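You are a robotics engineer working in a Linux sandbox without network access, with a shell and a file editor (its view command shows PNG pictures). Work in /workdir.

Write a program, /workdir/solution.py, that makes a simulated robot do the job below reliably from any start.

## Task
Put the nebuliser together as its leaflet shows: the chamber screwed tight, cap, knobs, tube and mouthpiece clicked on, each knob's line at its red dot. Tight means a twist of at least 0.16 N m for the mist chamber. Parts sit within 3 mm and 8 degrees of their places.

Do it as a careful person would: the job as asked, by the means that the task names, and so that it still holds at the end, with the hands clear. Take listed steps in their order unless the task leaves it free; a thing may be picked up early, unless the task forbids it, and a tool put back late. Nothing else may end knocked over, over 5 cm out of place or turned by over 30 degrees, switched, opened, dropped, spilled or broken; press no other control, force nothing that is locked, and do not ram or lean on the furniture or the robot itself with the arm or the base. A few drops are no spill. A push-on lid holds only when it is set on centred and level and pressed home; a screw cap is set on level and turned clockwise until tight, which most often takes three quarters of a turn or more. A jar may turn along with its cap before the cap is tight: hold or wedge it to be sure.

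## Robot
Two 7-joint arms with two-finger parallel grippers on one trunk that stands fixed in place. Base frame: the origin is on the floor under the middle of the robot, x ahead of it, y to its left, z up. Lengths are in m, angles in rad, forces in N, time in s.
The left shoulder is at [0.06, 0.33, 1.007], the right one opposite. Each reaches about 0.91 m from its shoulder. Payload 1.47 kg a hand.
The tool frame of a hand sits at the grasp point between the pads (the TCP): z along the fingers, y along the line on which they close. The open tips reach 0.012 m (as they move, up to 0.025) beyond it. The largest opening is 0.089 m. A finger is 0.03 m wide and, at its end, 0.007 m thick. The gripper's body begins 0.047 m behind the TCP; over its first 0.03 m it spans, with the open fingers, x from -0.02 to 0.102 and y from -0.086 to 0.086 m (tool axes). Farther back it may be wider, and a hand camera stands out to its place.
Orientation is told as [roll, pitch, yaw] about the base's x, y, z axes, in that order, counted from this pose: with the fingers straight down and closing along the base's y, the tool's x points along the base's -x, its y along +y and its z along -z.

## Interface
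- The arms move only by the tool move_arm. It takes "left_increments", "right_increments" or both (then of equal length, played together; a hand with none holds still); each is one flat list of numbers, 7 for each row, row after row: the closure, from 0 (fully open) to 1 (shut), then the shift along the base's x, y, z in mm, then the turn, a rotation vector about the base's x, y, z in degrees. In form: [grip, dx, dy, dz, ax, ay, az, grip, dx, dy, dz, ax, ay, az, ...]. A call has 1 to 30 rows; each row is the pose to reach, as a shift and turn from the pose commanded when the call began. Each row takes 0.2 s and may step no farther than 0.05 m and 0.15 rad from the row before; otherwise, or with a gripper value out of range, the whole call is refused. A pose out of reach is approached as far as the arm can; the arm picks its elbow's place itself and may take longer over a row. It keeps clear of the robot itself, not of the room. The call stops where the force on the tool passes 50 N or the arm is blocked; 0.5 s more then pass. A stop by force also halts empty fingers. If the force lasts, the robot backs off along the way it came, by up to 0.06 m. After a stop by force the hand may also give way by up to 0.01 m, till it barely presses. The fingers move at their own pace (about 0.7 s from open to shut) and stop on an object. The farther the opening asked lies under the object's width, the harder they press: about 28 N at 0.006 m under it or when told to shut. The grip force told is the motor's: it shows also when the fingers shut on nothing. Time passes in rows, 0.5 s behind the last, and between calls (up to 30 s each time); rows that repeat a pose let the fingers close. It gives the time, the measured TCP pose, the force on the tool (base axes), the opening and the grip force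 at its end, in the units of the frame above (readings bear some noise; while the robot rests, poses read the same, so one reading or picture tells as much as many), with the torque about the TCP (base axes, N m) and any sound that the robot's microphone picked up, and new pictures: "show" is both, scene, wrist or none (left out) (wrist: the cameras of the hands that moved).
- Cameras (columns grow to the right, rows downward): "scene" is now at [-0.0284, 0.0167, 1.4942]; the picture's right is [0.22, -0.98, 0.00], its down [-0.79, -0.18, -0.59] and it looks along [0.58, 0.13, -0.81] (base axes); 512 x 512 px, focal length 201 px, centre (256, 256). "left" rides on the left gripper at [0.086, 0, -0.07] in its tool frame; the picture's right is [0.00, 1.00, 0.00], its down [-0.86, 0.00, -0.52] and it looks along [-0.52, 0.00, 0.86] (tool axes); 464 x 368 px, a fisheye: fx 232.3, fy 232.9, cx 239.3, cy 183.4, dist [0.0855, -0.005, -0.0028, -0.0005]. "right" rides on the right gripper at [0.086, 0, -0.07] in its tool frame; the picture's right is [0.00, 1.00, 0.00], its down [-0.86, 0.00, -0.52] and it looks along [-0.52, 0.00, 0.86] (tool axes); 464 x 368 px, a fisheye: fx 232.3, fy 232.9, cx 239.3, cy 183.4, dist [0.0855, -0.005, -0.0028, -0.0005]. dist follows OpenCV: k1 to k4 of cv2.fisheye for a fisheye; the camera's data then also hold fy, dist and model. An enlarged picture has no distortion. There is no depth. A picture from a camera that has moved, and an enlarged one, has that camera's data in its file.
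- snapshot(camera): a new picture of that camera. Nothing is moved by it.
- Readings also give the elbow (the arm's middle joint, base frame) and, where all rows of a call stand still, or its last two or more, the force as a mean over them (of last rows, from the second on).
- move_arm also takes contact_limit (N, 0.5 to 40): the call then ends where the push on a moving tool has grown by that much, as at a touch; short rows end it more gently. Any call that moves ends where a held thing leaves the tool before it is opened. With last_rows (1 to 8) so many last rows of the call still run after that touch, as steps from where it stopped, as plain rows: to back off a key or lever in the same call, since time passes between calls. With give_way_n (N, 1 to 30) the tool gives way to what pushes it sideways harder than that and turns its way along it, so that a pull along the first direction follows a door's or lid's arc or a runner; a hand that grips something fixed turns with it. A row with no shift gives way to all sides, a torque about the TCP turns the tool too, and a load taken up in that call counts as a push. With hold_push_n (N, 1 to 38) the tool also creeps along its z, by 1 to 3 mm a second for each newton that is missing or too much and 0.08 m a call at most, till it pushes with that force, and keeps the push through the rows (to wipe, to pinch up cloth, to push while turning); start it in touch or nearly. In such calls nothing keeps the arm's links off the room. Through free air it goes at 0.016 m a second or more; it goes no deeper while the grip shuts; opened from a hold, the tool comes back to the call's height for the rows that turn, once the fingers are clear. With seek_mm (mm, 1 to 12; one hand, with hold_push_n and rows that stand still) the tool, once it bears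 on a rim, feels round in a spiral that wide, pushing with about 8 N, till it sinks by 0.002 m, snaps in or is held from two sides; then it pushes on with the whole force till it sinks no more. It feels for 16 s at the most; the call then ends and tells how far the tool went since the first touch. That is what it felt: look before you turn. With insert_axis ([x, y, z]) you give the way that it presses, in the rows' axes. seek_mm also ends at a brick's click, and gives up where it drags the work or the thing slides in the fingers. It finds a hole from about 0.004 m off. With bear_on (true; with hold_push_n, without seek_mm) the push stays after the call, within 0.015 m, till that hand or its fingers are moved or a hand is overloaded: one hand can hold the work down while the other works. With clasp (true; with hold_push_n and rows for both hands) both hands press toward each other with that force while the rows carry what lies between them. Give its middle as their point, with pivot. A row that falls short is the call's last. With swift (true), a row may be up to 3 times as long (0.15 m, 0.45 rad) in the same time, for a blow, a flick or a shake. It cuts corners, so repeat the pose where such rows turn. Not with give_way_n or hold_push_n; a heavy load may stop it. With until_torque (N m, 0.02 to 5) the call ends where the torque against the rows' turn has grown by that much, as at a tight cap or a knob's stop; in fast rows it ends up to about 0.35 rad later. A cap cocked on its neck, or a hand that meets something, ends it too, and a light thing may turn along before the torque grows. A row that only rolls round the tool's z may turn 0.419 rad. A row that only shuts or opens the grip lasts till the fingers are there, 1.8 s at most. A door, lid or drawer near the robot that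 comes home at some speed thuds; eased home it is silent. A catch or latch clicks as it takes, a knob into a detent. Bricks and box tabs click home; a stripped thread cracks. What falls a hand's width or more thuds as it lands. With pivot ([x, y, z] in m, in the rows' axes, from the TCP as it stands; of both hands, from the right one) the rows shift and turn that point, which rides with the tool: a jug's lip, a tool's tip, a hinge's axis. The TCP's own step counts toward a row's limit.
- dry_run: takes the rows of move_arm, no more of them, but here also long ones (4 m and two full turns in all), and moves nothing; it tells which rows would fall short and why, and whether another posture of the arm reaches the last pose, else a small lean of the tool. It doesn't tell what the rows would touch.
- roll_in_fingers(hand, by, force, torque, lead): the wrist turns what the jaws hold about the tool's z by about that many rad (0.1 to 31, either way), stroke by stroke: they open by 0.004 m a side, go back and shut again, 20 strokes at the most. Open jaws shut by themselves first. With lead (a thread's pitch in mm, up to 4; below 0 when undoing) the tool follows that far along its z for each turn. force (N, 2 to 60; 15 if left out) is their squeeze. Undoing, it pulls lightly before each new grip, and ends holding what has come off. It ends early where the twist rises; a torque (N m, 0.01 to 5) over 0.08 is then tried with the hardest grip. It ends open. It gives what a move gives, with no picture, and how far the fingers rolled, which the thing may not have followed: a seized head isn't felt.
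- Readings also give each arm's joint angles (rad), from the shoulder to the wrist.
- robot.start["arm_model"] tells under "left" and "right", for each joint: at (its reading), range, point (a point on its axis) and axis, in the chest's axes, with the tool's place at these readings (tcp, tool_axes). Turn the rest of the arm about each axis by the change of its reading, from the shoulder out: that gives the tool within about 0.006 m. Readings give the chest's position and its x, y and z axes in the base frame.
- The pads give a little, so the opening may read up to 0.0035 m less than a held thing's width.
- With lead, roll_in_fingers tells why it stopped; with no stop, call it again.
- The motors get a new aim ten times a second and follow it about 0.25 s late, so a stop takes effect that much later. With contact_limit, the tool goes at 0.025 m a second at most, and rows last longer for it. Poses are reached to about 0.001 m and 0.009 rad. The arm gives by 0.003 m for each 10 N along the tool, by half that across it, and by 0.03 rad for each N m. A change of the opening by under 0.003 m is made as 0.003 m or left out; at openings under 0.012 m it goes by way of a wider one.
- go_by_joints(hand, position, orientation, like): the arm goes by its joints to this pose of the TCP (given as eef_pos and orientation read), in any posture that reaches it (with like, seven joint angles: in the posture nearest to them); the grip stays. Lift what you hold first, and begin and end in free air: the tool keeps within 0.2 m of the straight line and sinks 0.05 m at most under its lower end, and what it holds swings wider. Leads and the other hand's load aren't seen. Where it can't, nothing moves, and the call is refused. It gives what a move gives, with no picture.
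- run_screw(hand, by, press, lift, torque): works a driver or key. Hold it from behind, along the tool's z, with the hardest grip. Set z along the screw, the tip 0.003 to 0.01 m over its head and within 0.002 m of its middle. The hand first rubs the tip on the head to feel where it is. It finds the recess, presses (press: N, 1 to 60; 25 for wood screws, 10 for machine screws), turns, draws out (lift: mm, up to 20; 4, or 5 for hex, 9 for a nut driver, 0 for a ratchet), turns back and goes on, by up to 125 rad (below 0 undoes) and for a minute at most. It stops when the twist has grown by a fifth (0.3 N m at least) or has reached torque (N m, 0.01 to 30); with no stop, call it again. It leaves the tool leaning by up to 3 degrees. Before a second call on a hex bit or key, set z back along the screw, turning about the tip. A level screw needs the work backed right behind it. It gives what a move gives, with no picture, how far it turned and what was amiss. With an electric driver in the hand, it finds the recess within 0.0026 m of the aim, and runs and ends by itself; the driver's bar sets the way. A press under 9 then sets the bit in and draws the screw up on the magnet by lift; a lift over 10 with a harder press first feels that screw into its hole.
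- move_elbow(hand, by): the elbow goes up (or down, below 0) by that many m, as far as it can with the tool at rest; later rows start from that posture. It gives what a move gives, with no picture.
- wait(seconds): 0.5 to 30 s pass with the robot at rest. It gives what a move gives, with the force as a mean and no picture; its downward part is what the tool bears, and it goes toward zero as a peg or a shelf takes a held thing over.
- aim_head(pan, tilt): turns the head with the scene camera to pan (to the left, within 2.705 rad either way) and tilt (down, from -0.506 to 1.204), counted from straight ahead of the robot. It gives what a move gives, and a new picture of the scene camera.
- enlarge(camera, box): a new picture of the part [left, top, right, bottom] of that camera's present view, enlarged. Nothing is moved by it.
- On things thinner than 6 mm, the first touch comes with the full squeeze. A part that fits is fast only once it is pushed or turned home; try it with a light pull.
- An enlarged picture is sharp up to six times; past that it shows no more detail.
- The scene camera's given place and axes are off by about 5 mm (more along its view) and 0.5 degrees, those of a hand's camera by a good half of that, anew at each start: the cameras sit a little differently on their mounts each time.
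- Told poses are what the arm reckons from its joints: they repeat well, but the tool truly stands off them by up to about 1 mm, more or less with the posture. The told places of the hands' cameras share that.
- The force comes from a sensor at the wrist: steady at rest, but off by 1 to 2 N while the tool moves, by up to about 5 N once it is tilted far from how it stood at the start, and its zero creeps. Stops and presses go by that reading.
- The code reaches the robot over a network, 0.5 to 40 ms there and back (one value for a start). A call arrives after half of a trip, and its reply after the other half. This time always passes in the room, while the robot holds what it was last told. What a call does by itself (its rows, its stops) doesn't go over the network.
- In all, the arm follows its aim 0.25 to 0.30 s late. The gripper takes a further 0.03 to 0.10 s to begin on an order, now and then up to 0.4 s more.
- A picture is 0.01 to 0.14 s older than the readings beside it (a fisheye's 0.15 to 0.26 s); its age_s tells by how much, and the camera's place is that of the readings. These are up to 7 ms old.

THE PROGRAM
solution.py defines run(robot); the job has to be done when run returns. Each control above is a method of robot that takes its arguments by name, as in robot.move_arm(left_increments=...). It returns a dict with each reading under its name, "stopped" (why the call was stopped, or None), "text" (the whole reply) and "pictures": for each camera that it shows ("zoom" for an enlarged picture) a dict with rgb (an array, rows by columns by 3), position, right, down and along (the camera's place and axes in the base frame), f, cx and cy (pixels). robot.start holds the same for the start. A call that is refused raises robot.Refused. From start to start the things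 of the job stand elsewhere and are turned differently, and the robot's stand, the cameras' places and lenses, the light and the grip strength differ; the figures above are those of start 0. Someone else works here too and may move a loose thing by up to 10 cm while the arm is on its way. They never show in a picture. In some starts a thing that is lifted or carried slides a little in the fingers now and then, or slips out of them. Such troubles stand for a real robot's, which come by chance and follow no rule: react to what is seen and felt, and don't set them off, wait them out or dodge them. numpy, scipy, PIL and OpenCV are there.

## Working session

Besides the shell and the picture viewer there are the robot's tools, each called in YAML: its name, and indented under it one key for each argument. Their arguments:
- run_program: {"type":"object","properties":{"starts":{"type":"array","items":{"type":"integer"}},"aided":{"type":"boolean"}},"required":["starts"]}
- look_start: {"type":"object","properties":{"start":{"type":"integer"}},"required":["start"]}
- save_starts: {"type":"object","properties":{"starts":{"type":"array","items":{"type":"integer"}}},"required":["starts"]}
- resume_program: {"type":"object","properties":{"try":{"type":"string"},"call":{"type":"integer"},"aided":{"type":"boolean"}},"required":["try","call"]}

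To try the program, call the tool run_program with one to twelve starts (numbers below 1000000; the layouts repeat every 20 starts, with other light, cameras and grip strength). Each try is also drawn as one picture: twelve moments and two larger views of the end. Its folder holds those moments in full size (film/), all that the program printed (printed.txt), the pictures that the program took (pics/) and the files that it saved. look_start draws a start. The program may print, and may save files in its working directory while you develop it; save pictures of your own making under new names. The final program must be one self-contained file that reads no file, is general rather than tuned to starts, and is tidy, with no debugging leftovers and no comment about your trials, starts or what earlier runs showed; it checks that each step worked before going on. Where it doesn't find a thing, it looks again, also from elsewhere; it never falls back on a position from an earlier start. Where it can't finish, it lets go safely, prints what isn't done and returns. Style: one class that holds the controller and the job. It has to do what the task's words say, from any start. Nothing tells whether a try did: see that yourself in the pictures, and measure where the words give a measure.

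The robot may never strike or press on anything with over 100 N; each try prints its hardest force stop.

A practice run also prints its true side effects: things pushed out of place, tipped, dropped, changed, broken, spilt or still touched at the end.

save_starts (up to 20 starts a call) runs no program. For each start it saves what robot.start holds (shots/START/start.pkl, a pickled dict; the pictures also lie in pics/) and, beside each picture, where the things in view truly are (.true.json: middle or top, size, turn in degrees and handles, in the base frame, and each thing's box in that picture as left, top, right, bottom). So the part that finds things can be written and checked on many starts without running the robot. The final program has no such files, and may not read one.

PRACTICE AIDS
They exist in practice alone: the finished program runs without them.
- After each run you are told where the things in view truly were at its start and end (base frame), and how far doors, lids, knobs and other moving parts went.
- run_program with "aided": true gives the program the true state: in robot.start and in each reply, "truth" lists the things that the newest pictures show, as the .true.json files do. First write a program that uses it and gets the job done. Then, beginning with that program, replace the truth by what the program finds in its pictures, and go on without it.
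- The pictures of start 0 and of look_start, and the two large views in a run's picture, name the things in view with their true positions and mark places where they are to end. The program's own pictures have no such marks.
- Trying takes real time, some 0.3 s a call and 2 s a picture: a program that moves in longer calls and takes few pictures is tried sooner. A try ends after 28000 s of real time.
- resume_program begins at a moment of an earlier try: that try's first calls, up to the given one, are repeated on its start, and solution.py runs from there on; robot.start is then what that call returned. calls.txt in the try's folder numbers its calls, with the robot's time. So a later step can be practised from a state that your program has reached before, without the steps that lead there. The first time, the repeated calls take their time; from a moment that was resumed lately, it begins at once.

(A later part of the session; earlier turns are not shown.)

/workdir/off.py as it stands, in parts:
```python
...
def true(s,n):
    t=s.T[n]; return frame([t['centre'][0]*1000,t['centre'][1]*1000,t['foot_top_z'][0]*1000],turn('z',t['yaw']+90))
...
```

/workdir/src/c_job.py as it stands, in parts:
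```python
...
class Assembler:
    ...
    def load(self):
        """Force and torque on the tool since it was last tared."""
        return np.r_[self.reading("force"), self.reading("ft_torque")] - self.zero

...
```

```bash
cd /workdir && cat src/b_parts.py src/z_run.py src/z_dev.py build.py x3.py ed.py
```

```text
def disc(radius, height, place=None):
    """A flat round mark."""
    return lathe([(radius + 0.1, height), (radius, height), (0, height)], place, marked=(1,), clear=True)


def oval(along, across=1.0):
    return np.diag([along, across, 1, 1])


def shaft(y):
    return lathe([(0, 52), (3, 52), (3, 61.5), (2.2, 63.3), (0, 63.3)], frame((-26, y, 0)))


def part(name, shape, tint, width, pinch, belly, squeeze, seat, entry,
         bore=0, mate=None, inner=False, ease=8, proud=0, clicks=False, screws=False, period=0,
         reversible=False, gripped=None):
    """One part of the leaflet.

    tint: its colour against the board's (red and blue over green, brightness; logarithms)
    width, squeeze: how wide it is between the fingers, and by how much they close under that
    pinch, belly: the heights at which it is taken to be fitted and to be turned over
    seat, entry: where its foot ends up in the base's frame, and how far above that it first meets something
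    bore: the radius of the hole in its foot
    mate, inner: the part that centres it, and whether it goes into its seat rather than over it
    ease: the push that may be used to get it on, in newtons
    proud: how far above its seat it rests when it is only set on
    period: the turn after which it looks the same again, 0 for a round one
    reversible: whether its two ends are alike
    gripped: its shape between fingers that close along y, for a soft part
    """
    corners = np.vstack([piece.profile for piece in shape if piece.solid.any()])
    mouth = [disc(bore, 0.2, frame(axes=turn("x", 180)))] if bore else None
    return SimpleNamespace(name=name, shape=shape, tint=tint, width=width, pinch=pinch, belly=belly, squeeze=squeeze,
                           seat=frame(seat), entry=entry, mouth=mouth, mate=mate, inner=inner, ease=ease, proud=proud,
                           clicks=clicks, screws=screws, period=period, reversible=reversible, gripped=gripped or shape,
                           corners=corners, radius=corners[:, 0].max(), height=corners[:, 1].max())


def middle_of(item, pose):
    return carry(pose, [0, 0, item.height / 2])


def lowest(item, pose):
    """The height of a part's lowest point."""
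    return pose[2, 3] + (item.corners @ [-np.hypot(*pose[:2, 2]), pose[2, 2]]).min()


def resting(item, place, axes):
    """The pose with these axes in which a part touches the ground, its middle over the place."""
    pose = frame(place - axes[:, 2] * item.height / 2, axes)
    return raised(pose, place[2] - lowest(item, pose))


def flipped(item, pose):
    return pose @ frame(UP * item.height, turn("y", 180))


def squared(item, pose, tool):
    """The pose that closing fingers give a part: square to them, unless they take it by its ends."""
    axis, across = pose[:3, 2], tool[:3, 1]
    if abs(axis @ across) > 0.7:
        return pose
    square = unit(axis - (axis @ across) * across)
    pose = tipped(pose, carry(pose, [0, 0, item.belly]), np.cross(axis, square))
    return pose if item.period else frame(pose[:3, 3], np.column_stack([np.cross(across, square), across, square]))


def pinches(item, pose):
    """Ways to take a part however it lies: how poor the hold is, the part as it fills the fingers, the tool pose."""
    for bearing in bearing_of(pose[:3, 2]) + np.arange(0, 360, 15):
        skew = abs(pose[:3, 2] @ turn("z", bearing)[:, 1])
        if skew < 0.27:
            form, flaw = item, 30 * skew
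        elif skew > 0.97 and item.height < FULL_OPENING - 20:
            form, flaw = altered(item, width=item.height, belly=item.height / 2), 8
        else:
            continue
        for tilt, shift in product(range(-25, 76, 5), (0, 9, 18)):
            take = leaning(carry(pose, [0, 0, form.belly]), bearing, tilt, form.width) @ frame((-shift, 0, 4))
            rise = max(0, lowest(item, pose) + 1.5 - carry(take, hand_points(form.width))[:, 2].min())
            if rise < 7:
                yield flaw + rise ** 2 / 2, form, raised(take, rise)


def landings(item, hold):
    """Tool poses that rest a held part on the origin, upright or else lying, with the hand off the ground."""
    found = []
    for tilt in (upright_tilt(hold), *range(-25, 76, 10)):
        if -31 < tilt < 78:
            pose = resting(item, np.zeros(3), (leaning(np.zeros(3), 0, tilt, item.width) @ hold)[:3, :3])
            put = pose @ np.linalg.inv(hold)
            if (slant(pose) < 5 or abs(slant(pose) - 90) < 14) and carry(put, hand_points(item.width))[:, 2].min() > 0:
                found.append(put)
    return found


# Frames of the base and the parts: origin under the middle of the foot, z up, x toward the base's back.
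BASE = [
    disc(1.85, 52.2, frame((-8, 64, 0))), disc(1.85, 52.2, frame((-8, 18, 0))), shaft(64), shaft(18),
    lathe([(14.5, 52), (14.5, 60), (11.4, 60), (11.4, 52)], frame((28, 50, 0)), marked=(1, 2)),
    lathe([(26.4, 52), (26.4, 68), (22.4, 68), (22.4, 52)], frame((0, -45, 0)), marked=(2,)),
    disc(7.9, 52.5, frame((28, 50, 0))), disc(11, 52.5, frame((0, -45, 0))),
]
HOUSING = [lathe([(0, 0), (radius, 0), (radius, 51), (0, 51)], frame((x * (55 - radius), y * (90 - radius), 0)))
           for radius, x in ((55, 0), (18, -1), (18, 1)) for y in (-1, 0, 1)]
BASE_HALF = np.array([55, 90])
BASE_TOP = 52
BASE_POSTS = [((0, -45, 0), 27, 68), ((28, 50, 0), 15, 60), ((-26, 64, 0), 4, 64), ((-26, 18, 0), 4, 64)]
BOARD = frame((-10, 0, 0))
BOARD_HALF = np.array([160, 310])
BOARD_THICKNESS = 11
ATTITUDES = [turn("z", bearing) @ turn("y", lean) for lean in (0, 20, 40, 60, 77, 90, 100, 120, 140, 160, 180)
             for bearing in np.linspace(0, 360, 1 + int(23.5 * np.sin(np.radians(lean))), endpoint=False)]
FILTER = [(0, 0), (9.3, 0), (11, 1.8), (11, 20), (9.7, 21.3), (0, 21.3)]
KNOB = [lathe([(0, 0), (12, 0), (12, 15.6), (11, 16.6), (0, 16.6)], marked=(1, 3)),
        lathe([(0, 1), (1.2, 1), (1.2, 11.3), (0, 11.3)], frame((0, 0, 16.9), turn("y", 90)) @ oval(0.2), clear=True)]
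PARTS = {item.name: item for item in [
    part("air filter", [lathe(FILTER, marked=(1, 4))], gripped=[lathe(FILTER, oval(1.03, 0.9), marked=(4,))],
         tint=(0.17, -0.72, 0.75), width=22, pinch=11, belly=11, squeeze=3,
         seat=(28, 50, 52), entry=8, inner=True, ease=0, proud=1.5, reversible=True),
    part("filter cap", [lathe([(0, 0), (18, 0), (18, 23.7), (17, 24.7), (0, 24.7)], marked=(1, 3))],
         tint=(-0.87, -0.04, 0.18), width=36, pinch=10, belly=12, squeeze=9,
         seat=(28, 50, 52), entry=21.3, bore=15.1, proud=2, clicks=True),
    part("mist knob", KNOB,
         tint=(-0.48, 0.49, 0.53), width=24, pinch=6, belly=8.5, squeeze=9,
         seat=(-26, 64, 52), entry=11.5, bore=3.3, proud=2, clicks=True, period=360),
    part("timer knob", KNOB,
         tint=(0.05, -0.03, 0.42), width=24, pinch=6, belly=8.5, squeeze=9,
         seat=(-26, 18, 52), entry=11.5, bore=3.3, proud=2, clicks=True, period=360),
    part("cup holder ring", [lathe([(18.4, 5), (18.4, 0), (20.5, 0), (22, 1.5), (22, 5), (25.8, 5), (25.8, 14.7),
                                    (18.4, 14.7), (18.4, 5)], marked=(1, 7))],
         tint=(0.76, -0.74, 0.5), width=51.6, pinch=8.5, belly=10, squeeze=4,
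         seat=(0, -45, 63), entry=5, inner=True),
    part("medicine cup", [lathe([(0, 0), (16.2, 0), (18, 2), (18, 22.3), (23, 22.3), (23, 31), (15, 31), (15, 3),
                                 (3, 3), (3, 24.8), (2, 26.8), (0, 26.8)], marked=(6, 10))],
         tint=(0.07, -0.08, 0.7), width=46, pinch=25, belly=26.5, squeeze=4,
         seat=(0, -45, 55.6), entry=22.3, mate="cup holder ring", inner=True),
    part("green baffle", [lathe([(0, 0), (6.6, 0), (6.6, 31.2), (13.5, 31.2), (13.5, 40.5), (5.7, 43.7), (0, 44)])],
         tint=(-0.53, -0.51, 0.17), width=27, pinch=28, belly=35, squeeze=4,
         seat=(0, -45, 60), entry=26.6, mate="medicine cup"),
    part("mist chamber", [lathe([(0, 0), (30.2, 0), (30.2, 14), (30, 14.3), (30, 58.1), (26.9, 62.3), (9, 62.3),
                                 (9, 78.5), (8, 80), (6, 80), (0, 80)], marked=(2, 9))],
         tint=(-0.08, 0.05, 0.65), width=60, pinch=35, belly=35, squeeze=10,
         seat=(0, -45, 52), entry=51, mate="cup holder ring", proud=8, screws=True),
    part("ribbed tube", [lathe([(0, 0), (12.5, 0), (12.5, 47.6), (9, 47.6), (9, 61), (7.3, 62.7), (6, 62.7),
                                (0, 62.7)], marked=(6,))],
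         tint=(-0.23, 0.14, 0.3), width=25, pinch=28, belly=26, squeeze=9,
         seat=(0, -45, 115.8), entry=16.2, mate="mist chamber", proud=2, clicks=True),
    part("mouthpiece", [lathe([(0, 0), (12.6, 0), (12.6, 16), (11.2, 22), (0, 22)]),
                        lathe([(0, 22), (11.1, 22), (13.1, 28), (14, 47), (12.6, 48.7), (0, 48.7)], oval(0.55)),
                        disc(11, 48.9, oval(0.42))],
         tint=(0.05, -0.06, 0.7), width=25.2, pinch=6, belly=12, squeeze=9,
         seat=(0, -45, 164), entry=14.5, mate="ribbed tube", ease=12, proud=5.5, clicks=True, period=180),
]}


def run(robot):
    Assembler(robot).run()

import pickle, time, traceback, base64, zlib
np.set_printoptions(precision=2, suppress=True, linewidth=200)
D = None
def fmt(p): return '%s yaw %.1f sl %.1f' % (np.round(p[:3, 3], 2), heading(p), slant(p))
def log(*a):
    with open('log.txt', 'a') as f: print(*a, file=f)
_fit = fit_pose
def fit_pose(views, shape, guess, slack, covers=(), **k):
    pose, share = _fit(views, shape, guess, slack, covers, **k)
    who = traceback.extract_stack()[-2].name
    names = ['nebuliser base'] if shape is BASE or shape[0] is BASE[0] else [n for n, p in PARTS.items() if p.shape is shape or p.gripped is shape]
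    name = min(names, key=lambda n: np.linalg.norm(np.array(D.T[n]['centre']) * 1000 - pose[:3, 3]) if n in D.T else 0) if names else '?'
    t = D.T.get(name)
    log('   fit', D.n, who, name, '%.2f' % share, fmt(pose), 'step', step_between(guess, pose) * [1, 1, 1, 57, 57, 57], t and ('TRUE', t['centre'][:2], t['foot_top_z'][0], t['yaw'] + 90, t['tilt']))
    v = views[-1]; im = cv2.resize(v.rgb.astype(np.uint8), None, fx=2, fy=2)
    for u in [u for u in outline(v, shape, pose, 1.5, covers)[1] if sample(v.open, u[None])[0]]: cv2.circle(im, tuple(np.rint((u * 2 + .5) * 8).astype(int)), 10, (255, 0, 255), -1, cv2.LINE_AA, 3)
    cv2.imwrite('d%04d_%s.jpg' % (D.n, who), cv2.resize(im, None, fx=.5, fy=.5, interpolation=cv2.INTER_AREA)[:, :, ::-1])
    return pose, share
class Dev(Assembler):
    n = 0
    def call(s, control, **a):
        r = Assembler.call(s, control, **a); s.n += 1
        for x in r.get('truth') or []: s.T[x['name']] = x
        who = '/'.join(f.name for f in traceback.extract_stack()[-5:-1] if f.name not in ('run', 'move', 'fit'))
        if 'left_eef_pos' in r:
            extra = {k: v for k, v in r.items() if not k.startswith(('left_', 'right_', 'chest', 'head', 'stopped')) and 'allow' not in k and k not in ('t', 'text', 'pictures', 'truth')}
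            log(s.n, 't%.0f' % r['t'], who, s.hand[0], fmt(s.tool()), 'L', s.load()[[0, 1, 2, 5]], 'w %.1f %.0f' % (s.reading('grip_width') * 1000, s.reading('finger_force')), (r['stopped'] or '')[:150], extra or '')
        elif control == 'enlarge':
            p = dict(r['pictures']['zoom']); p['rgb'] = cv2.imencode('.png', p['rgb'])[1]
            pickle.dump(dict(pic=p, who=who, T=s.T, state=s.dump()), open('v%04d.pkl' % s.n, 'wb'))
        if s.held and r.get('truth') is not None and s.held.name in s.T:
            t = s.T[s.held.name]; log('      held', s.n, 't%.1f' % s.state['t'], 'off', np.round(np.array(t['centre']) * 1000 - carry(s.tool() @ s.hold, [0, 0, s.held.height / 2]), 1) if s.hold is not None else '', 'tilt', t['tilt'], 'yaw', t['yaw'] + 90, 'seen' if s.held.name in [x['name'] for x in r['truth']] else 'stale')
        return r
    def dump(s):
        d = {k: v for k, v in vars(s).items() if k not in ('robot', 'lenses', 'T', 'state', 'n')}
        d['fitted'] = [i.name for i in s.fitted]; d['held'] = s.held and s.held.name
        d['state'] = {k: v for k, v in s.state.items() if k.startswith(('left_', 'right_'))}
        return d
    def fit(s, item):
        log('=====', item.name, 'after call', s.n); pickle.dump(s.dump(), open('s%04d.pkl' % s.n, 'wb'))
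        try: return Assembler.fit(s, item)
        except Trouble as e: log('!!!!! TROUBLE', e); raise
    def calibrate(s):
        b = Assembler.calibrate(s); log('   calib', s.hand, fmt(b), step_between(np.eye(4), s.mounts[s.hand]) * [1, 1, 1, 57, 57, 57]); return b
    def lower(s, seat):
        r = Assembler.lower(s, seat); log('   lowered', s.held.name, r, 'gap %.1f' % s.gap(seat)); return r
    def prepare(s):
        if not RESUME: Assembler.prepare(s)
    def examine(s, item, *a):
        global fit_pose
        keep, fit_pose = fit_pose, _fit
        pose, share = Assembler.examine(s, item, *a); fit_pose = keep; vars(s).pop('dbg', 0)
        log('   examine', s.n, item.name, middle_of(item, pose), 'sl %.0f dir %.0f share %.2f' % (slant(pose), bearing_of(pose[:3, 2]), share), s.T.get(item.name, {}).get('centre'), s.T.get(item.name, {}).get('tilt'))
        return pose, share
    def pick(s, item, pose, take):
        log('   pick', s.n, item.name, s.hand, 'w', item.width, fmt(pose), 'bearing %.0f tilt %.0f effort %.0f' % (heading(take), tilt_of(take), s.effort(item, pose)))
        return Assembler.pick(s, item, pose, take)
    def survey(s, *a, **k):
        f = Assembler.survey(s, *a, **k); log('   survey', {n: np.round(p[:2, 3]).tolist() + [round(slant(p))] for n, p in f.items()}); return f
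def run(robot):
    global D
    extra = 0
    if RESUME:
        if 'left_eef_pos' not in robot.start: robot.start = robot.wait(seconds=0.5); extra += 1
        robot.start['pictures'] = {h: robot.snapshot(camera=h)['pictures'][h] for h in SIDES}; extra += 2
    D = s = Dev(robot); s.T = {}; s.n = extra
    if RESUME:
        d = pickle.loads(zlib.decompress(base64.b64decode(RESUME))); d.pop('state'); s.n += d.pop('at')
        vars(s).update(d); s.fitted = [PARTS[n] for n in s.fitted]; s.held = s.held and PARTS[s.held]
    try: (globals().get('experiment') or Dev.run)(s)
    finally: print('END t', s.state['t'], 'calls', s.n, 'fitted', len(s.fitted))
import sys,pickle,zlib,base64,re
src=''.join(open('src/'+f).read() for f in('a_geo.py','b_parts.py','c_job.py'))
if 'final' in sys.argv: src+=open('src/z_run.py').read()
else:
    R=None
    for a in sys.argv[1:]:
        if a.endswith('.pkl'):
            d=pickle.load(open(a,'rb')); d=d['state'] if 'pic' in d else d
            d['at']=int(a[-8:-4]); R=base64.b64encode(zlib.compress(pickle.dumps(d)))
    src+='\nRESUME=%r\n'%R+open('src/z_dev.py').read()+''.join(open(a).read() for a in sys.argv[1:] if a.endswith('.py'))
open('solution.py','w').write(src); compile(src,'solution.py','exec')

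def experiment(s):
    s.attempt(s.prepare); s.prepare = None; del s.prepare
    rng = np.random.default_rng(int(s.base[1, 3] * 100))
    drops = set(rng.choice(list(PARTS)[:4], 3, replace=False)) | set(rng.choice(list(PARTS)[4:], 2, replace=False))
    log('DROPS', drops)
    plain = Assembler.set_on
    def set_on(s, item):
        if item.name in drops:
            drops.remove(item.name)
            f = rng.uniform(0.05, 0.8)
            p = s.tool()[:3, 3] * (1 - f) + f * (s.seat(item)[:3, 3] + [-50, 0, item.entry + 50]); p[2] = max(p[2], 850 + item.pinch)
            s.travel(leaning(p, heading(s.tool()), rng.choice([45, 55, 65]), item.width))
            s.move(opening=s.let_go().width + 8, rest=6)
            raise Trouble('injected drop of ' + item.name)
        plain(s, item)
    Assembler.set_on = set_on
    Dev.prepare = lambda s: None
    s.run()
def sub(f,*pairs):
    s=open(f).read()
    for a,b in zip(pairs[::2],pairs[1::2]):
        assert s.count(a)==1,(s.count(a),a)
        s=s.replace(a,b)
    open(f,'w').write(s)
def method(f,name,new,indent='    '):
    import re
    s=open(f).read()
    m=re.search(r'^%sdef %s\(.*?(?=^%s(def |# |class )|^[A-Za-z#]|\Z)'%(indent,name,indent),s,re.S|re.M)
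    tail=re.search(r'\n*\Z',m.group(0)).group(0)
    open(f,'w').write(s[:m.start()]+(new.strip('\n')+tail if new else '')+s[m.end():])
A,B,C,Z='src/a_geo.py','src/b_parts.py','src/c_job.py','src/z_dev.py'
```

```bash
cd /workdir && sed -n 296,565p src/c_job.py
```

```text
        self.move(raised(self.tool(), 50))
        if not touched:
            raise Trouble("the base is not to be felt")
        return raised(pose, height)

    def calibrate(self):
        """From views of the base and a touch, find how the camera sits on the hand; returns the base's pose."""
        marks = np.array([(-8, 64, 52), (-8, 18, 52), (28, 50, 56), (0, -45, 52), (0, -45, 68)], float)
        sights = []
        for bearing, tilt, back in ((10, 20, 70), (-30, 38, 40), (-70, 25, 60), (-30, 10, 100)):
            bearing *= SIDES[self.hand]
            point = carry(self.base, [0, 0, 110]) + turn("z", bearing) @ [-back, 0, 0]
            self.move(leaning(point, bearing, tilt, FULL_OPENING), opening=FULL_OPENING, rest=3)
            view = self.look_at_base(10)
            pose = self.match_base(view, 28, 20)
            if pose is not None:
                sights.append((view, pose))
        if len(sights) < 3:
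            raise Trouble("the base is not where it seemed to be")
        felt = self.feel_base(frame(sights[0][1][:3, 3], turn("z", heading(sights[0][1]))))
        slack = np.array([30, 30, 0.2, 0.002, 0.002, 0.2, 2.5, 2.5, 7, 0.005, 0.005, 0.005])

        def misfit(amounts):
            base, mount = nudged(felt, (amounts * slack)[:6]), nudged(np.eye(4), (amounts * slack)[6:])
            errors = [project(view, carry(base, marks), view.told @ mount) - project(view, carry(pose, marks))
                      for view, pose in sights]
            return np.r_[amounts, np.ravel(errors) / 0.7]

        result = least_squares(misfit, np.zeros(12))
        if np.std(result.fun) > 2.5:
            raise Trouble("the views of the base do not agree")
        self.mounts[self.hand] = nudged(np.eye(4), (result.x * slack)[6:])
        return nudged(felt, (result.x * slack)[:6] * [1, 1, 1, 0, 0, 1])

    def overlook(self, middle):
        """A wide view from above a point, with the board's colour in it."""
        self.use("left" if middle[1] > 0 else "right")
        point = [np.clip(middle[0] - 45, 625, 700), middle[1], self.board[2, 3] + 190]
        self.hover(leaning(point, 0, 20, FULL_OPENING))
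        view = self.look(middle, 250)
        return view, np.median(sample(view.rgb, project(view, self.surfaces(view)[0][::20])), axis=0)

    def surfaces(self, view):
        """Places in view on the board, on the base and on the table around the board."""
        spread = grid(BOARD_HALF.max() + 140, 2)
        places = carry(self.board, spread)
        pixels = project(view, places)
        seen = ((pixels > 15) & (pixels < np.array(view.rgb.shape[1::-1]) - 15)).all(axis=1)
        off_board = (abs(spread[:, :2]) - BOARD_HALF).max(axis=1)
        off_base = (abs(carry(np.linalg.inv(self.base), places)[:, :2]) - BASE_HALF).max(axis=1)
        return (places[seen & (off_board < 0) & (off_base > 5)], places[seen & (off_base < 0)] + UP * BASE_TOP,
                places[seen & (off_board > 5) & (off_board < 140)] - UP * BOARD_THICKNESS)

    def sightings(self, view, ground, item, places, attitudes):
        """Scores and poses for the part resting in one of the attitudes at a place that has its colour."""
        if not len(places):
            return
        paint = likeness(view, ground, item.tint)
        scale = view.f / np.linalg.norm(places.mean(axis=0) - view.pose[:3, 3])
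        soft = cv2.GaussianBlur(paint, (0, 0), 0.6 * item.radius * scale)
        pixels = np.clip(project(view, places + UP * item.height / 2), 0, np.array(soft.shape[::-1]) - 1).astype(int)
        places = places[soft[pixels[:, 1], pixels[:, 0]] > 0.15]
        cells = np.rint(places / 60)
        for cell in np.unique(cells, axis=0):
            near = places[(cells == cell).all(axis=1)]
            guesses = [resting(item, near.mean(axis=0), axes) for axes in attitudes]
            pose, _ = best_pose(view, item.shape, guesses, near - near.mean(axis=0), paint=paint)
            pose, score = best_pose(view, item.shape, [pose], grid(4, 0.7), paint=paint)
            yield score, item, pose

    def survey(self, middle):
        """Look over the board around a point and note where the loose parts stand."""
        view, ground = self.overlook(middle)
        places = self.surfaces(view)[0]
        sightings = [sighting for item in self.to_do()
                     for sighting in self.sightings(view, ground, item, places, [self.base[:3, :3]])]
        found = {}
        for score, item, pose in sorted(sightings, key=lambda sighting: -sighting[0]):
            free = all(apart(pose, other) > item.radius + PARTS[name].radius - 3 for name, other in found.items())
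            if score > 0.3 and free and item.name not in found:
                found[item.name] = pose
        self.loose.update(found)
        return found

    def look_round(self, item, middle):
        """Close views of a point from three sides."""
        self.use("left" if middle[1] > 0 else "right")
        bearing = bearing_of(middle - self.shoulder())
        views = []
        for offset, tilt in (((-50, 95, 60), 22), ((-120, 0, 50), 45), ((-50, -95, 60), 22)):
            self.hover(leaning(middle + turn("z", bearing) @ offset, bearing, tilt, FULL_OPENING))
            views.append(self.look(middle, max(item.radius, item.height / 2) + 28))
        return views

    def examine(self, item, middle, views):
        """The pose of a part whose middle is near the point, however it lies, and how well the views agree with it."""
        covers = self.covers(item) + [(BASE + HOUSING, self.base)]
        shifts = np.vstack([grid(7.5, 1.5) + UP * height for height in range(-8, 13, 4)])
        rough, fine = [], []
        for axes in ATTITUDES:
            pose = frame(middle - axes[:, 2] * item.height / 2, axes)
            each = np.array([match(view, item.shape, pose, shifts, coarse=True) for view in views])
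            scores = each.sum(axis=0) + each.max(axis=1).sum()
            rough.append((-scores.max() - 9 * (slant(pose) < 1), frame(shifts[scores.argmax()]) @ pose))
        for _ in range(5):
            guess = cheapest(rough)[1]
            rough = [found for found in rough if abs(found[1][:3, 2] @ guess[:3, 2]) < 0.95]
            for pose in (guess, flipped(item, guess)):
                shifted = views
                for windows in ((3, 2.5, 2, 1.5, 1), (1.5, 1, 0.7), (0.6, 0.5)):
                    pose, _ = fit_pose(shifted, item.shape, pose, [3, 3, 3, 0.2, 0.2, 0.2], covers, windows)
                    shifted = [aligned(view, item.shape, pose, covers) for view in views]
                share = np.sort([agreement(view, item.shape, pose, covers) for view in shifted]) @ [0.2, 0.4, 0.4]
                facing = [max(0, unit(pose[:3, 3] - view.pose[:3, 3]) @ pose[:3, 2] - 0.2) for view in views]
                hollow = [agreement(view, item.mouth, pose) - 0.45 if item.mouth else 0 for view in shifted]
                fine.append((-share - np.dot(facing, hollow), pose, share))
        return cheapest(fine)[1:]

    def suspects(self, item):
        """Poses that a lost part may have, the likelier ones first."""
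        start = self.board if self.left_at is None else self.left_at
        if apart(start, self.seat(item)) < 8:
            yield self.seat(item)
        settled = [(middle_of(other, pose), other.radius + 3) for other, pose in self.things(item)]
        spots = [self.board @ frame((x, y, 0)) for x, y in product((-70, 110), (0, 150, -150, 340, -340))]
        for spot in [start] + sorted(spots, key=lambda spot: apart(spot, start)):
            view, ground = self.overlook(spot[:3, 3])
            found = []
            for places in self.surfaces(view):
                places = places[np.linalg.norm((places - spot[:3, 3]) * LEVEL, axis=1) < 200]
                found += [(apart(pose, spot) / 1200 - score, pose)
                          for score, _, pose in self.sightings(view, ground, item, places, ATTITUDES)]
            for cost, pose in sorted(found, key=lambda choice: choice[0])[:3]:
                if cost < -0.25 and all(np.linalg.norm(middle_of(item, pose) - at) > near for at, near in settled):
                    settled.append((middle_of(item, pose), 10))
                    yield pose

    def search(self, item):
        """Look everywhere for a lost part, and note where and how it lies."""
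        pose, best = None, 0.35
        for guess in islice(self.suspects(item), 8):
            self.loose[item.name], middle = guess, middle_of(item, guess)
            try:
                seen, share = self.examine(item, middle, self.look_round(item, middle))
            finally:
                del self.loose[item.name]
            if share > best:
                pose, best = seen, share
            if share > 0.52:
                break
        if pose is None:
            raise Trouble(f"the {item.name} is not to be seen")
        if item.reversible and slant(pose) > 100:
            pose = flipped(item, pose)
        if slant(pose) < 7:
            pose = tipped(pose, middle_of(item, pose), np.cross(pose[:3, 2], UP))
        drop = min(self.board[2, 3] - lowest(item, pose) + np.array([-BOARD_THICKNESS, 0, BASE_TOP]), key=abs)
        self.loose[item.name] = raised(pose, drop if abs(drop) < 3 and apart(pose, self.seat(item)) > 5 else 0)

    def find(self, item):
        """Look for a loose part around where it last stood, and else everywhere; returns its pose."""
        stood = item.name in self.loose and slant(self.loose[item.name]) < 5
        self.left_at = self.loose.pop(item.name, self.left_at)
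        if not stood or item.name not in self.survey(self.left_at[:3, 3]):
            self.search(item)
        return self.measure(item) if item.period else self.loose[item.name]

    def measure(self, item):
        """Take a close look at a loose part and note its exact pose."""
        pose = self.loose[item.name]
        view, covers = self.look_at(item, pose), self.covers(item)
        pose, _ = best_pose(view, item.shape, [pose], grid(8, 1), covers)
        if item.period:
            guesses = [pose @ frame(axes=turn("z", angle)) for angle in range(0, item.period, 6)]
            pose, _ = best_pose(view, item.shape, guesses, grid(3, 0.75), covers)
        pose, share = fit_pose([view], item.shape, pose, [3, 3, 0, 0, 0, 0.2 * bool(item.period)], covers)
        if share < 0.35:
            raise Trouble(f"the {item.name} is not where it was")
        self.loose[item.name] = pose
        return pose

    def seen_from_above(self, view, item, guess, reach=2.5):
        """The part's pose in a view from the working hand, given its height and its lean."""
        shape, covers = item.gripped if item is self.held else item.shape, self.covers(item)
        pose, _ = best_pose(view, shape, [guess], grid(reach, 0.5), covers)
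        return fit_pose([view], shape, pose, [1, 1, 0, 0, 0, 0.1 * bool(item.period)], covers)

    def seen_from_side(self, view, item, guess, reach):
        """The part's pose in a view from the idle hand, which tells its height and its lean well."""
        ray = unit((guess[:3, 3] - view.pose[:3, 3]) * [1, 1, 0])
        covers = self.covers(item) + [(BASE, self.base)]
        pose, _ = best_pose(view, item.shape, [guess], grid(reach, 0.5, np.cross(ray, UP), UP), covers)
        slack = np.zeros((6, 3))
        slack[:3, 0], slack[:3, 1], slack[3:, 2] = np.cross(ray, UP), UP, 0.03 * self.tool()[:3, 1]
        return fit_pose([view], item.shape, pose, slack, covers, windows=(0.8, 0.6, 0.5, 0.4))

    def check_hold(self):
        """See whether the held part has slid or turned in the fingers, and note how it sits now."""
        def refined(guess, least):
            seen, clear = self.seen_from_side(side, item, guess, 4)
            step = step_between(guess, seen)
            if clear > 0.5 and max(np.linalg.norm(step[3:]) / 0.016, abs(step[2])) > least:
                guess = raised(tipped(guess, carry(guess, [0, 0, 0.7 * item.height]), step[3:]), step[2])
            seen, share = self.seen_from_above(own, item, guess)
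            return seen if share > 0.35 else guess, share + clear

        item, tool = self.held, self.tool()
        pose = tool @ self.hold
        own, side = self.look_at(item, pose), self.look_at(item, pose, 25, OTHER[self.hand])
        shifts = grid(12, 0.5, turn("z", heading(tool))[:, 0], UP)
        angles = np.linspace(-0.45, 0.45, 19)
        guesses = [tipped(pose, carry(pose, [0, 0, item.pinch + 4]), angle * tool[:3, 1]) for angle in angles]
        leeway = np.ones((7, 15))
        scores = np.array([match(own, item.gripped, guess, shifts)
                           + cv2.dilate(match(side, item.gripped, guess, shifts).reshape(49, 49), leeway).ravel()
                           for guess in guesses])
        scores -= 0.01 * np.linalg.norm(shifts, axis=1) + 0.3 * abs(angles)[:, None]
        angle, shift = np.unravel_index(scores.argmax(), scores.shape)
        (kept, kept_merit), (slid, slid_merit) = refined(pose, 2.5), refined(frame(shifts[shift]) @ guesses[angle], 0)
        self.hold = np.linalg.inv(tool) @ (slid if slid_merit > kept_merit + 0.25 else kept)

    def find_seat(self, item):
        """Look at the base, and at the part that takes this one, for the exact seat."""
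        view = self.look_at_base()
        pose = self.match_base(view, 8, 0)
        if pose is None:
            whole = BASE + [piece for other in self.fitted for piece in placed(other.shape, other.seat)]
            guesses = [self.base @ frame(axes=turn("z", angle)) for angle in range(-44, 45, 2)]
            self.base, _ = best_pose(self.look_at_base(110), whole, guesses, grid(110, 2))
            raise Trouble("the base is not where it was")
        ray = carry(pose @ item.seat, [0, 0, item.entry]) - view.pose[:3, 3]
        self.base = frame(ray * (self.base[2, 3] - pose[2, 3]) / ray[2]) @ pose
        if not item.mate:
            return self.seat(item)
        mate = PARTS[item.mate]
        pose, share = self.seen_from_above(self.look_at(mate, self.seat(mate)), mate, self.seat(mate))
        if share < 0.4:
            raise Trouble(f"the {mate.name} is not in its place")
        return frame(pose[:3, 3] - self.seat(mate)[:3, 3]) @ self.seat(item)

    # Taking and putting down

    def awkwardness(self, hand, tool, item, opening):
        """How bad a tool pose is for the arm's reach, for its wrist and for the room around the hand."""
        aside = abs(self.aside(tool, hand))
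        return ((max(0, stretch(self.shoulder(hand), tool) - EASY_STRETCH) / 8) ** 2
                + (aside / 40) ** 2 + max(0, aside - 150) ** 2
                + max(0, 6 - self.clearance(carry(tool, hand_points(opening)), item)) ** 2 / 2)

    def choose_grasp(self, item, pose):
        """The cost, hand and tool pose of the grasp that best suits both taking the part and setting it on."""
        choices = []
        for bearing, tilt in product(range(-120, 121, 10), (20, 27, 34)):
            off_axis = abs(wrapped(bearing - heading(pose), 180))
            take = leaning(carry(pose, [0, 0, item.pinch]), bearing, tilt, item.width)
            put = leaning(carry(self.seat(item), [0, 0, item.pinch]), bearing + self.spin(item, pose), tilt, item.width)
            for hand in SIDES:
                cost = (self.awkwardness(hand, take, item, item.width + 20)
                        + self.awkwardness(hand, put, item, item.width + 12)
                        + tilt / 10 + (item.period == 180) * max(0, 38 - off_axis) + (hand != self.hand))
                choices.append((cost, hand, take))
        return cheapest(choices)

    def choose_turnover(self, item, pose):
        """The cost, hand, tool pose and form of the grasp that best takes a part to put it down nearer to upright."""
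        choices = [(np.inf, None, None, None)]
        for flaw, form, take in pinches(item, pose):
            cost, hand = min((flaw + self.awkwardness(hand, take, item, form.width + 20), hand) for hand in SIDES)
            if cost < cheapest(choices)[0]:
                hold = np.linalg.inv(take) @ squared(item, pose, take)
```

```bash
cd /workdir && ls runs | tail -30; cat ev.py lg.py t4.py; cat off.py
```

```text
015_start2
015_start3
015_start4
015_start6
015_start7
015_start8
015_start9
016_start2
017_start2
018_start2
019_start2
020_start8
021_start20
021_start21
021_start23
021_start25
021_start26
021_start27
021_start28
021_start29
021_start31
021_start33
022_start27
022_start29
022_start33
023_start0
024_start20
024_start21
024_start23
024_start31
import sys,re,glob
for r in sorted(glob.glob('runs/%s*'%sys.argv[1])):
    print('##',r); n=0; last=''
    for l in open(r+'/log.txt'):
        l=re.sub(r' +',' ',l.strip())
        m=re.match(r'(\d+) t',l)
        if m: n=int(m[1])
        if len(sys.argv)>2 and not int(sys.argv[2])<=n<=int(sys.argv[3]): continue
        if l.startswith(('examine','pick','!!!','lowered')): print(n if l[0] in '!l' else '',l[:150])
        elif 'out of reach' in l or 'blocked' in l: print(re.sub(r"L \[.*?\]|'\w+ hand out of reach, approached as far as the arm can': ",'',l)[:210])
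        elif 'put_down/play' in l: print(l[:80])
import sys,re
# lg.py run first last [keep-held]
d,a,b=sys.argv[1],int(sys.argv[2]),int(sys.argv[3]); out=[]
for l in open('runs/%s/log.txt'%d):
    m=re.match(r'\s*(?:held |fit )?(\d+) ',l); l=l.rstrip()
    if m: n=int(m[1])
    if not a<=n<=b: continue
    l=re.sub(r' +',' ',l); l=re.sub(r'stopped in row \d+ \(\w+ hand\): the (\w+ \w+).*','STOP \\1',l)
    if l.startswith(' held'):
        if out and re.match(r'%d t'%n,out[-1]): out[-1]+=' |'+l.split(' off')[1].replace(' seen','')
        continue
    l=re.sub(r' step \[.*?\]','',l).replace("('TRUE', ",'T ').replace('seen_from_','').replace('set_on/','')
    out.append(l[:170])
print('\n'.join(out))
from off import *
from multiprocessing import Pool
cv2.setNumThreads(1)
def job(a):
    f,name,T=a; s=load(f); v=s.view; item=PARTS[name]; t0=time.time()
    ground=np.median(sample(v.rgb,project(v,s.surfaces(v)[0][::20])),axis=0); c=np.array(T['centre'])*1000
    out=''
    for places in s.surfaces(v):
        F=sorted([(-sc,np.linalg.norm(middle_of(item,p)-c)) for sc,_,p in s.sightings(v,ground,item,places,ATTITUDES[::2])])
        out+=' | '+' '.join('%.2f@%.0f'%(-a,b) for a,b in F[:3])+' %.0fs'%(time.time()-t0)
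    print(f[14:16],name.ljust(16),T['tilt'],'z%.0f'%c[2],out,flush=True)
if __name__=='__main__':
    J=[]
    for r in sorted(glob.glob('runs/022*')):
        fs=[f for f in sorted(glob.glob(r+'/v*.pkl')) if 'experiment/overlook' in pickle.load(open(f,'rb'))['who']]
        T=load(fs[-1]).T
        for name in PARTS:
            if T[name]['centre'][2]>.7: J.append((fs[0 if T[name]['centre'][1]>.1 else 1 if T[name]['centre'][1]>-.06 else 2],name,T[name]))
    Pool(2).map(job,J,1)
exec(''.join(open('src/'+f).read() for f in('a_geo.py','b_parts.py','c_job.py')))
import pickle,glob,time
from v2 import tile
np.set_printoptions(precision=2,suppress=True,linewidth=190)
def load(f):
    d=pickle.load(open(f,'rb')); p=d['pic']; p['rgb']=cv2.imdecode(p['rgb'],1)
    s=Assembler.__new__(Assembler); vars(s).update(d['state']); s.fitted=[PARTS[n] for n in s.fitted]; s.held=s.held and PARTS[s.held]; vars(s).setdefault('offsets',dict.fromkeys(SIDES,0))
    cam=min(SIDES,key=lambda h:np.linalg.norm(carry(s.tool(h),[86,0,-70])-np.array(p['position'])*1000))
    s.view=make_view(p,s.mounts[cam],s.offsets[cam],s.tool(),s.reading('grip_width')*1000); s.who=d['who']; s.T=d['T']; s.cam=cam; s.f=f; s.pic=p
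    return s
def true(s,n):
    t=s.T[n]; return frame([t['centre'][0]*1000,t['centre'][1]*1000,t['foot_top_z'][0]*1000],turn('z',t['yaw']+90))
def draw(v,items,size=300,covers=()):
    im=cv2.resize(v.rgb.astype(np.uint8),None,fx=2,fy=2)
    for S,pose in items:
        for u in outline(v,S,pose,1.5,covers)[1]: cv2.circle(im,tuple(np.rint((u*2+.5)*8).astype(int)),14,(255,0,255),-1,cv2.LINE_AA,3)
    return cv2.resize(im,(size,size),interpolation=cv2.INTER_AREA)
```

```bash
cd /workdir && cp -r src src_024 && python3 ev.py 024_start20 | cut -c1-170 | head -60; python3 ev.py 024_start21 | cut -c1-170| head -40
```

```text
## runs/024_start20
 pick 34 air filter right w 22 [ 666.41 -131.14 749.23] yaw -0.1 sl 0.0 bearing 30 tilt 20 effort 7
57 lowered air filter True gap 0.3
 pick 64 filter cap right w 36 [ 666.27 -201.14 749.23] yaw -0.4 sl 0.0 bearing 30 tilt 20 effort 2
73 !!!!! TROUBLE injected drop of filter cap
 examine 86 filter cap [ 674.03 -164.94 762.17] sl 0 dir -160 share 0.80 [0.675, -0.165, 0.763] 0
 pick 87 filter cap right w 36 [ 674.03 -164.94 749.23] yaw 0.4 sl 0.0 bearing 30 tilt 20 effort 2
106 lowered filter cap True gap 1.3
 pick 127 mist knob right w 24 [ 586.9 -130.82 749.23] yaw -0.4 sl 0.0 bearing 20 tilt 20 effort 3
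136 !!!!! TROUBLE injected drop of mist knob
 examine 149 mist knob [ 599.35 -104.49 761.44] sl 89 dir 47 share 0.77 [0.6, -0.105, 0.763] 90
 pick 153 mist knob right w 24 [ 593.15 -110.85 761.23] yaw 129.5 sl 89.2 bearing 46 tilt 15 effort 72
162 t368 rearrange/put_down/play r [ 555.95 -129.99 784.53] yaw -0.3 sl 165.0 L 
 examine 175 mist knob [ 552.31 -129.9 760.89] sl 90 dir 1 share 0.81 [0.553, -0.13, 0.763] 89
 pick 179 mist knob right w 24 [ 543.7 -130.42 761.23] yaw -88.2 sl 89.8 bearing 1 tilt -15 effort 46
188 t437 rearrange/put_down/play r [539.15 57.51 772.13] yaw 41.1 sl 104.9 L [ 0
 pick 196 mist knob left w 24 [552.46 68.9 749.23] yaw -3.5 sl 0.0 bearing -30 tilt 20 effort 3
197 !!!!! TROUBLE the mist knob is not where it was
 pick 205 mist knob left w 24 [601.62 -7.66 749.23] yaw 5.0 sl 0.0 bearing 0 tilt 34 effort 16
226 lowered mist knob True gap 1.6
 pick 248 timer knob right w 24 [ 586.51 -200.84 749.23] yaw -0.4 sl 0.0 bearing 20 tilt 20 effort 3
257 !!!!! TROUBLE injected drop of timer knob
 examine 270 timer knob [493.22 -54.12 749.14] sl 63 dir -0 share 0.22 [0.654, -0.138, 0.763] 90
 examine 276 timer knob [ 493.04 -102.17 747.3 ] sl 61 dir -1 share 0.24 [0.654, -0.138, 0.763] 90
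277 t658 hover/travel/play r [ 500.65 -214.89 826.73] yaw 27.3 sl 157.6  w 88.7 0 {'row 4 (row 4: joint 1, 5 at its end (1 is at the shoulder); short by 0.028 m and 0.052
277 !!!!! TROUBLE the right hand does not get to its place
279 t661 hover/travel/play r [ 562.85 -298.99 900.23] yaw 13.6 sl 161.0  w 88.7 0 {'row 8 (row 8: joint 1, 3, 5 at its end (1 is at the shoulder); short by 0.031 m and 0.
281 t663 hover/travel/play r [ 573.25 -311.69 912.13] yaw 11.1 sl 161.7  w 88.7 0 {'row 4 (row 4: joint 1, 3, 5 at its end (1 is at the shoulder); short by 0.011 m and 0.
283 t666 hover/travel/play r [ 598.25 -347.49 942.73] yaw 5.7 sl 162.4  w 88.7 0 {'row 6 (row 6: joint 3, 5 at its end (1 is at the shoulder); short by 0.026 m and 0.087 
285 t668 hover/travel/play r [ 610.05 -365.59 957.73] yaw 2.8 sl 162.7  w 88.7 0 {'row 5 (row 5: joint 3, 5 at its end (1 is at the shoulder); short by 0.027 m and 0.105 
287 t670 hover/travel/play r [ 614.05 -371.49 962.63] yaw 1.6 sl 162.5  w 88.7 0 {'row 4 (row 4: joint 3, 5 at its end (1 is at the shoulder); short by 0.018 m and 0.087 
289 t672 hover/travel/play r [ 615.25 -373.59 963.83] yaw 1.6 sl 162.5  w 88.7 0 {'row 4 (row 4: joint 3, 5 at its end (1 is at the shoulder); short by 0.016 m and 0.087 
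291 t674 hover/travel/play r [ 616.15 -374.39 965.33] yaw 1.1 sl 162.5  w 88.7 0 {'row 4 (row 4: joint 3, 5 at its end (1 is at the shoulder); short by 0.014 m and 0.087 
293 t676 hover/travel/play r [ 615.75 -375.39 966.53] yaw 1.1 sl 162.5  w 88.7 0 {'row 4 (row 4: joint 3, 5 at its end (1 is at the shoulder); short by 0.012 m and 0.087 
295 t679 hover/travel/play r [ 617.15 -376.49 966.83] yaw 1.1 sl 162.5  w 88.7 0 {'row 4 (row 4: joint 3, 5 at its end (1 is at the shoulder); short by 0.012 m and 0.087 
297 t681 hover/travel/play r [ 617.95 -377.49 967.23] yaw 1.1 sl 163.0  w 88.7 0 {'row 4 (row 4: joint 3, 5 at its end (1 is at the shoulder); short by 0.01 m and 0.087 r
299 t683 hover/travel/play r [ 618.55 -378.19 968.43] yaw 0.6 sl 163.0  w 88.7 0 {'row 4 (row 4: joint 3, 5 at its end (1 is at the shoulder); short by 0.01 m and 0.087 r
## runs/024_start21
 pick 34 air filter right w 22 [ 671.7 -117.07 750.72] yaw -0.3 sl 0.0 bearing 30 tilt 27 effort 8
43 !!!!! TROUBLE injected drop of air filter
 examine 56 air filter [682.53 -16.7 814.16] sl 91 dir -22 share 0.79 [0.683, -0.017, 0.814] 90
 pick 59 air filter right w 21.3 [672.65 -12.72 813.95] yaw 26.9 sl 90.7 bearing 68 tilt 45 effort 135
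63 !!!!! TROUBLE the fingers met something at the air filter
 examine 75 air filter [682.44 -16.71 814.3 ] sl 91 dir -22 share 0.78 [0.683, -0.017, 0.814] 90
 pick 78 air filter right w 21.3 [672.56 -12.73 813.97] yaw 24.3 sl 90.7 bearing 68 tilt 45 effort 134
82 !!!!! TROUBLE the fingers met something at the air filter
 examine 94 air filter [682.59 -16.72 814.33] sl 90 dir 158 share 0.77 [0.683, -0.017, 0.814] 90
 pick 97 air filter right w 21.3 [692.45 -20.74 813.74] yaw -107.1 sl 90.1 bearing 68 tilt 45 effort 136
101 !!!!! TROUBLE the fingers met something at the air filter
 examine 113 air filter [682.83 -17.07 814.29] sl 93 dir 157 share 0.66 [0.683, -0.017, 0.814] 90
 pick 116 air filter right w 21.3 [692.6 -21.29 814.62] yaw 133.1 sl 92.6 bearing 67 tilt 45 effort 137
120 !!!!! TROUBLE the fingers met something at the air filter
 examine 132 air filter [682.48 -16.8 814.17] sl 91 dir -22 share 0.79 [0.683, -0.017, 0.814] 90
 pick 135 air filter right w 21.3 [672.6 -12.82 813.93] yaw 27.5 sl 90.6 bearing 68 tilt 45 effort 134
139 !!!!! TROUBLE the fingers met something at the air filter
 examine 151 air filter [682.54 -16.91 814.24] sl 91 dir -22 share 0.79 [0.683, -0.017, 0.814] 90
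 pick 154 air filter right w 21.3 [672.66 -12.93 813.97] yaw 21.0 sl 90.7 bearing 68 tilt 45 effort 135
158 !!!!! TROUBLE the fingers met something at the air filter
```

```bash
cd /workdir && ls; ls shots | head -30; python3 - <<'E'
import json,glob
for f in sorted(glob.glob('shots/*/pics/*scene*.true.json'))[:3]:
    d=json.load(open(f))
    L=d if isinstance(d,list) else d.get('things',d)
    for t in L:
        if not any(k in t['name'] for k in ('knob','filter','cup','baffle','chamber','tube','mouth')): print(f[:9],t)
E
python3 lg.py 024_start31 494 503 | cut -c1-220
```

```text
M2.pkl
build.py
e1.py
e10.py
e11.py
e2.py
e3.py
e4.py
e5.py
e6.py
e7.py
e8.py
e9.py
ed.py
ev.py
f1.py
f2.py
g1.py
geo.pkl
held.py
k1.py
lg.py
lib0.py
m.png
m1.png
mont.py
off.py
pics
r1.py
r2.py
rounds.py
runs
s1.py
shots
sm.py
solution.py
src
src_015
src_021
src_024
start0
summ.py
t1.py
t2.py
t3.py
t4.py
v1.py
v2.py
views.json
x1.py
x2.py
x3.py
0
1
10
11
12
13
14
15
16
17
18
19
2
3
4
5
6
7
8
9
shots/0/p {'name': 'nebuliser base', 'centre': [0.679, 0.019, 0.785], 'size': [0.18, 0.11, 0.068], 'yaw': -90.0, 'tilt': 0, 'foot_top_z': [0.751, 0.819], 'box': [268, 216, 308, 243]}
shots/0/p {'name': 'plaster pack', 'centre': [0.565, 0.42, 0.748], 'size': [0.066, 0.034, 0.017], 'yaw': -87.0, 'tilt': 0, 'foot_top_z': [0.74, 0.757], 'box': [196, 234, 211, 242]}
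shots/0/p {'name': 'folded green t-shirt', 'centre': [0.661, -0.425, 0.771], 'size': [0.189, 0.229, 0.021], 'yaw': -89.0, 'tilt': 0, 'foot_top_z': [0.761, 0.782], 'box': [361, 232, 409, 270]}
shots/0/p {'name': 'folded green t-shirt', 'centre': [0.66, -0.434, 0.75], 'size': [0.189, 0.229, 0.021], 'yaw': -91.0, 'tilt': 0, 'foot_top_z': [0.738, 0.762], 'box': [362, 237, 407, 275]}
shots/0/p {'name': 'nebuliser parts board', 'centre': [0.669, 0.019, 0.751], 'size': [0.62, 0.32, 0.023], 'yaw': -90.0, 'tilt': 0, 'foot_top_z': [0.74, 0.763], 'box': [217, 208, 354, 274]}
shots/0/p {'name': 'gauze pack', 'centre': [0.64, 0.415, 0.748], 'size': [0.056, 0.036, 0.017], 'yaw': -94.0, 'tilt': 0, 'foot_top_z': [0.74, 0.757], 'box': [203, 223, 216, 232]}
shots/1/p {'name': 'nebuliser base', 'centre': [0.684, 0.032, 0.785], 'size': [0.18, 0.11, 0.068], 'yaw': -91.0, 'tilt': 0, 'foot_top_z': [0.751, 0.819], 'box': [219, 236, 258, 260]}
shots/1/p {'name': 'plaster pack', 'centre': [0.565, 0.42, 0.748], 'size': [0.066, 0.034, 0.017], 'yaw': -87.0, 'tilt': 0, 'foot_top_z': [0.74, 0.757], 'box': [144, 271, 162, 281]}
shots/1/p {'name': 'nebuliser parts board', 'centre': [0.674, 0.032, 0.751], 'size': [0.62, 0.32, 0.023], 'yaw': -91.0, 'tilt': 0, 'foot_top_z': [0.74, 0.763], 'box': [168, 229, 308, 285]}
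shots/1/p {'name': 'folded green t-shirt', 'centre': [0.661, -0.425, 0.771], 'size': [0.189, 0.229, 0.021], 'yaw': -89.0, 'tilt': 0, 'foot_top_z': [0.761, 0.782], 'box': [314, 236, 356, 266]}
shots/1/p {'name': 'gauze pack', 'centre': [0.64, 0.415, 0.748], 'size': [0.056, 0.036, 0.017], 'yaw': -94.0, 'tilt': 0, 'foot_top_z': [0.74, 0.757], 'box': [151, 259, 166, 267]}
shots/1/p {'name': 'folded green t-shirt', 'centre': [0.66, -0.434, 0.75], 'size': [0.189, 0.229, 0.021], 'yaw': -91.0, 'tilt': 0, 'foot_top_z': [0.738, 0.762], 'box': [314, 248, 356, 269]}
shots/10/ {'name': 'nebuliser base', 'centre': [0.698, 0.036, 0.785], 'size': [0.18, 0.11, 0.068], 'yaw': -88.0, 'tilt': 0, 'foot_top_z': [0.751, 0.819], 'box': [271, 224, 308, 249]}
shots/10/ {'name': 'plaster pack', 'centre': [0.565, 0.42, 0.748], 'size': [0.066, 0.034, 0.017], 'yaw': -87.0, 'tilt': 0, 'foot_top_z': [0.74, 0.757], 'box': [205, 242, 219, 250]}
shots/10/ {'name': 'folded green t-shirt', 'centre': [0.661, -0.425, 0.771], 'size': [0.189, 0.229, 0.021], 'yaw': -89.0, 'tilt': 0, 'foot_top_z': [0.761, 0.782], 'box': [363, 242, 410, 282]}
494 t1200 hover/travel/play l [704.8 199.6 955.5] yaw -0.2 sl 159.9 L [-0.3 0. 0. 0.01] w 89.0 0
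496 t1204 hover/travel/play l [625.5 379.8 973.3] yaw -0.2 sl 165.0 L [-0.1 0. 0.1 0.01] w 89.0 0
497 t1208 hover/travel/play r [ 629.12 -108.21 955.73] yaw -0.0 sl 160.3 L [0.2 0.1 0.4 0.01] w 89.0 0
499 t1212 hover/travel/play r [ 704.12 -101.21 955.13] yaw 0.1 sl 159.7 L [0. 0.1 0. 0. ] w 89.0 0
501 t1220 hover/travel/play r [ 703.92 -100.91 1174.63] yaw 0.1 sl 159.7 L [0. 0. 0.5 0.01] w 89.0 0 {'right hand out of reach, approached as far as the arm can': 'row 7 
502 t1221 hover/travel/play r [ 703.52 -101.41 1143.43] yaw 0.1 sl 159.7 L [0.1 0.2 0.2 0. ] w 89.0 0
!!!!! TROUBLE the right hand does not get to its place
503 t1222 attempt/recover/play r [ 703.52 -101.41 1143.73] yaw 0.1 sl 159.7 L [0.1 0.1 0.4 0.01] w 89.0 0
```

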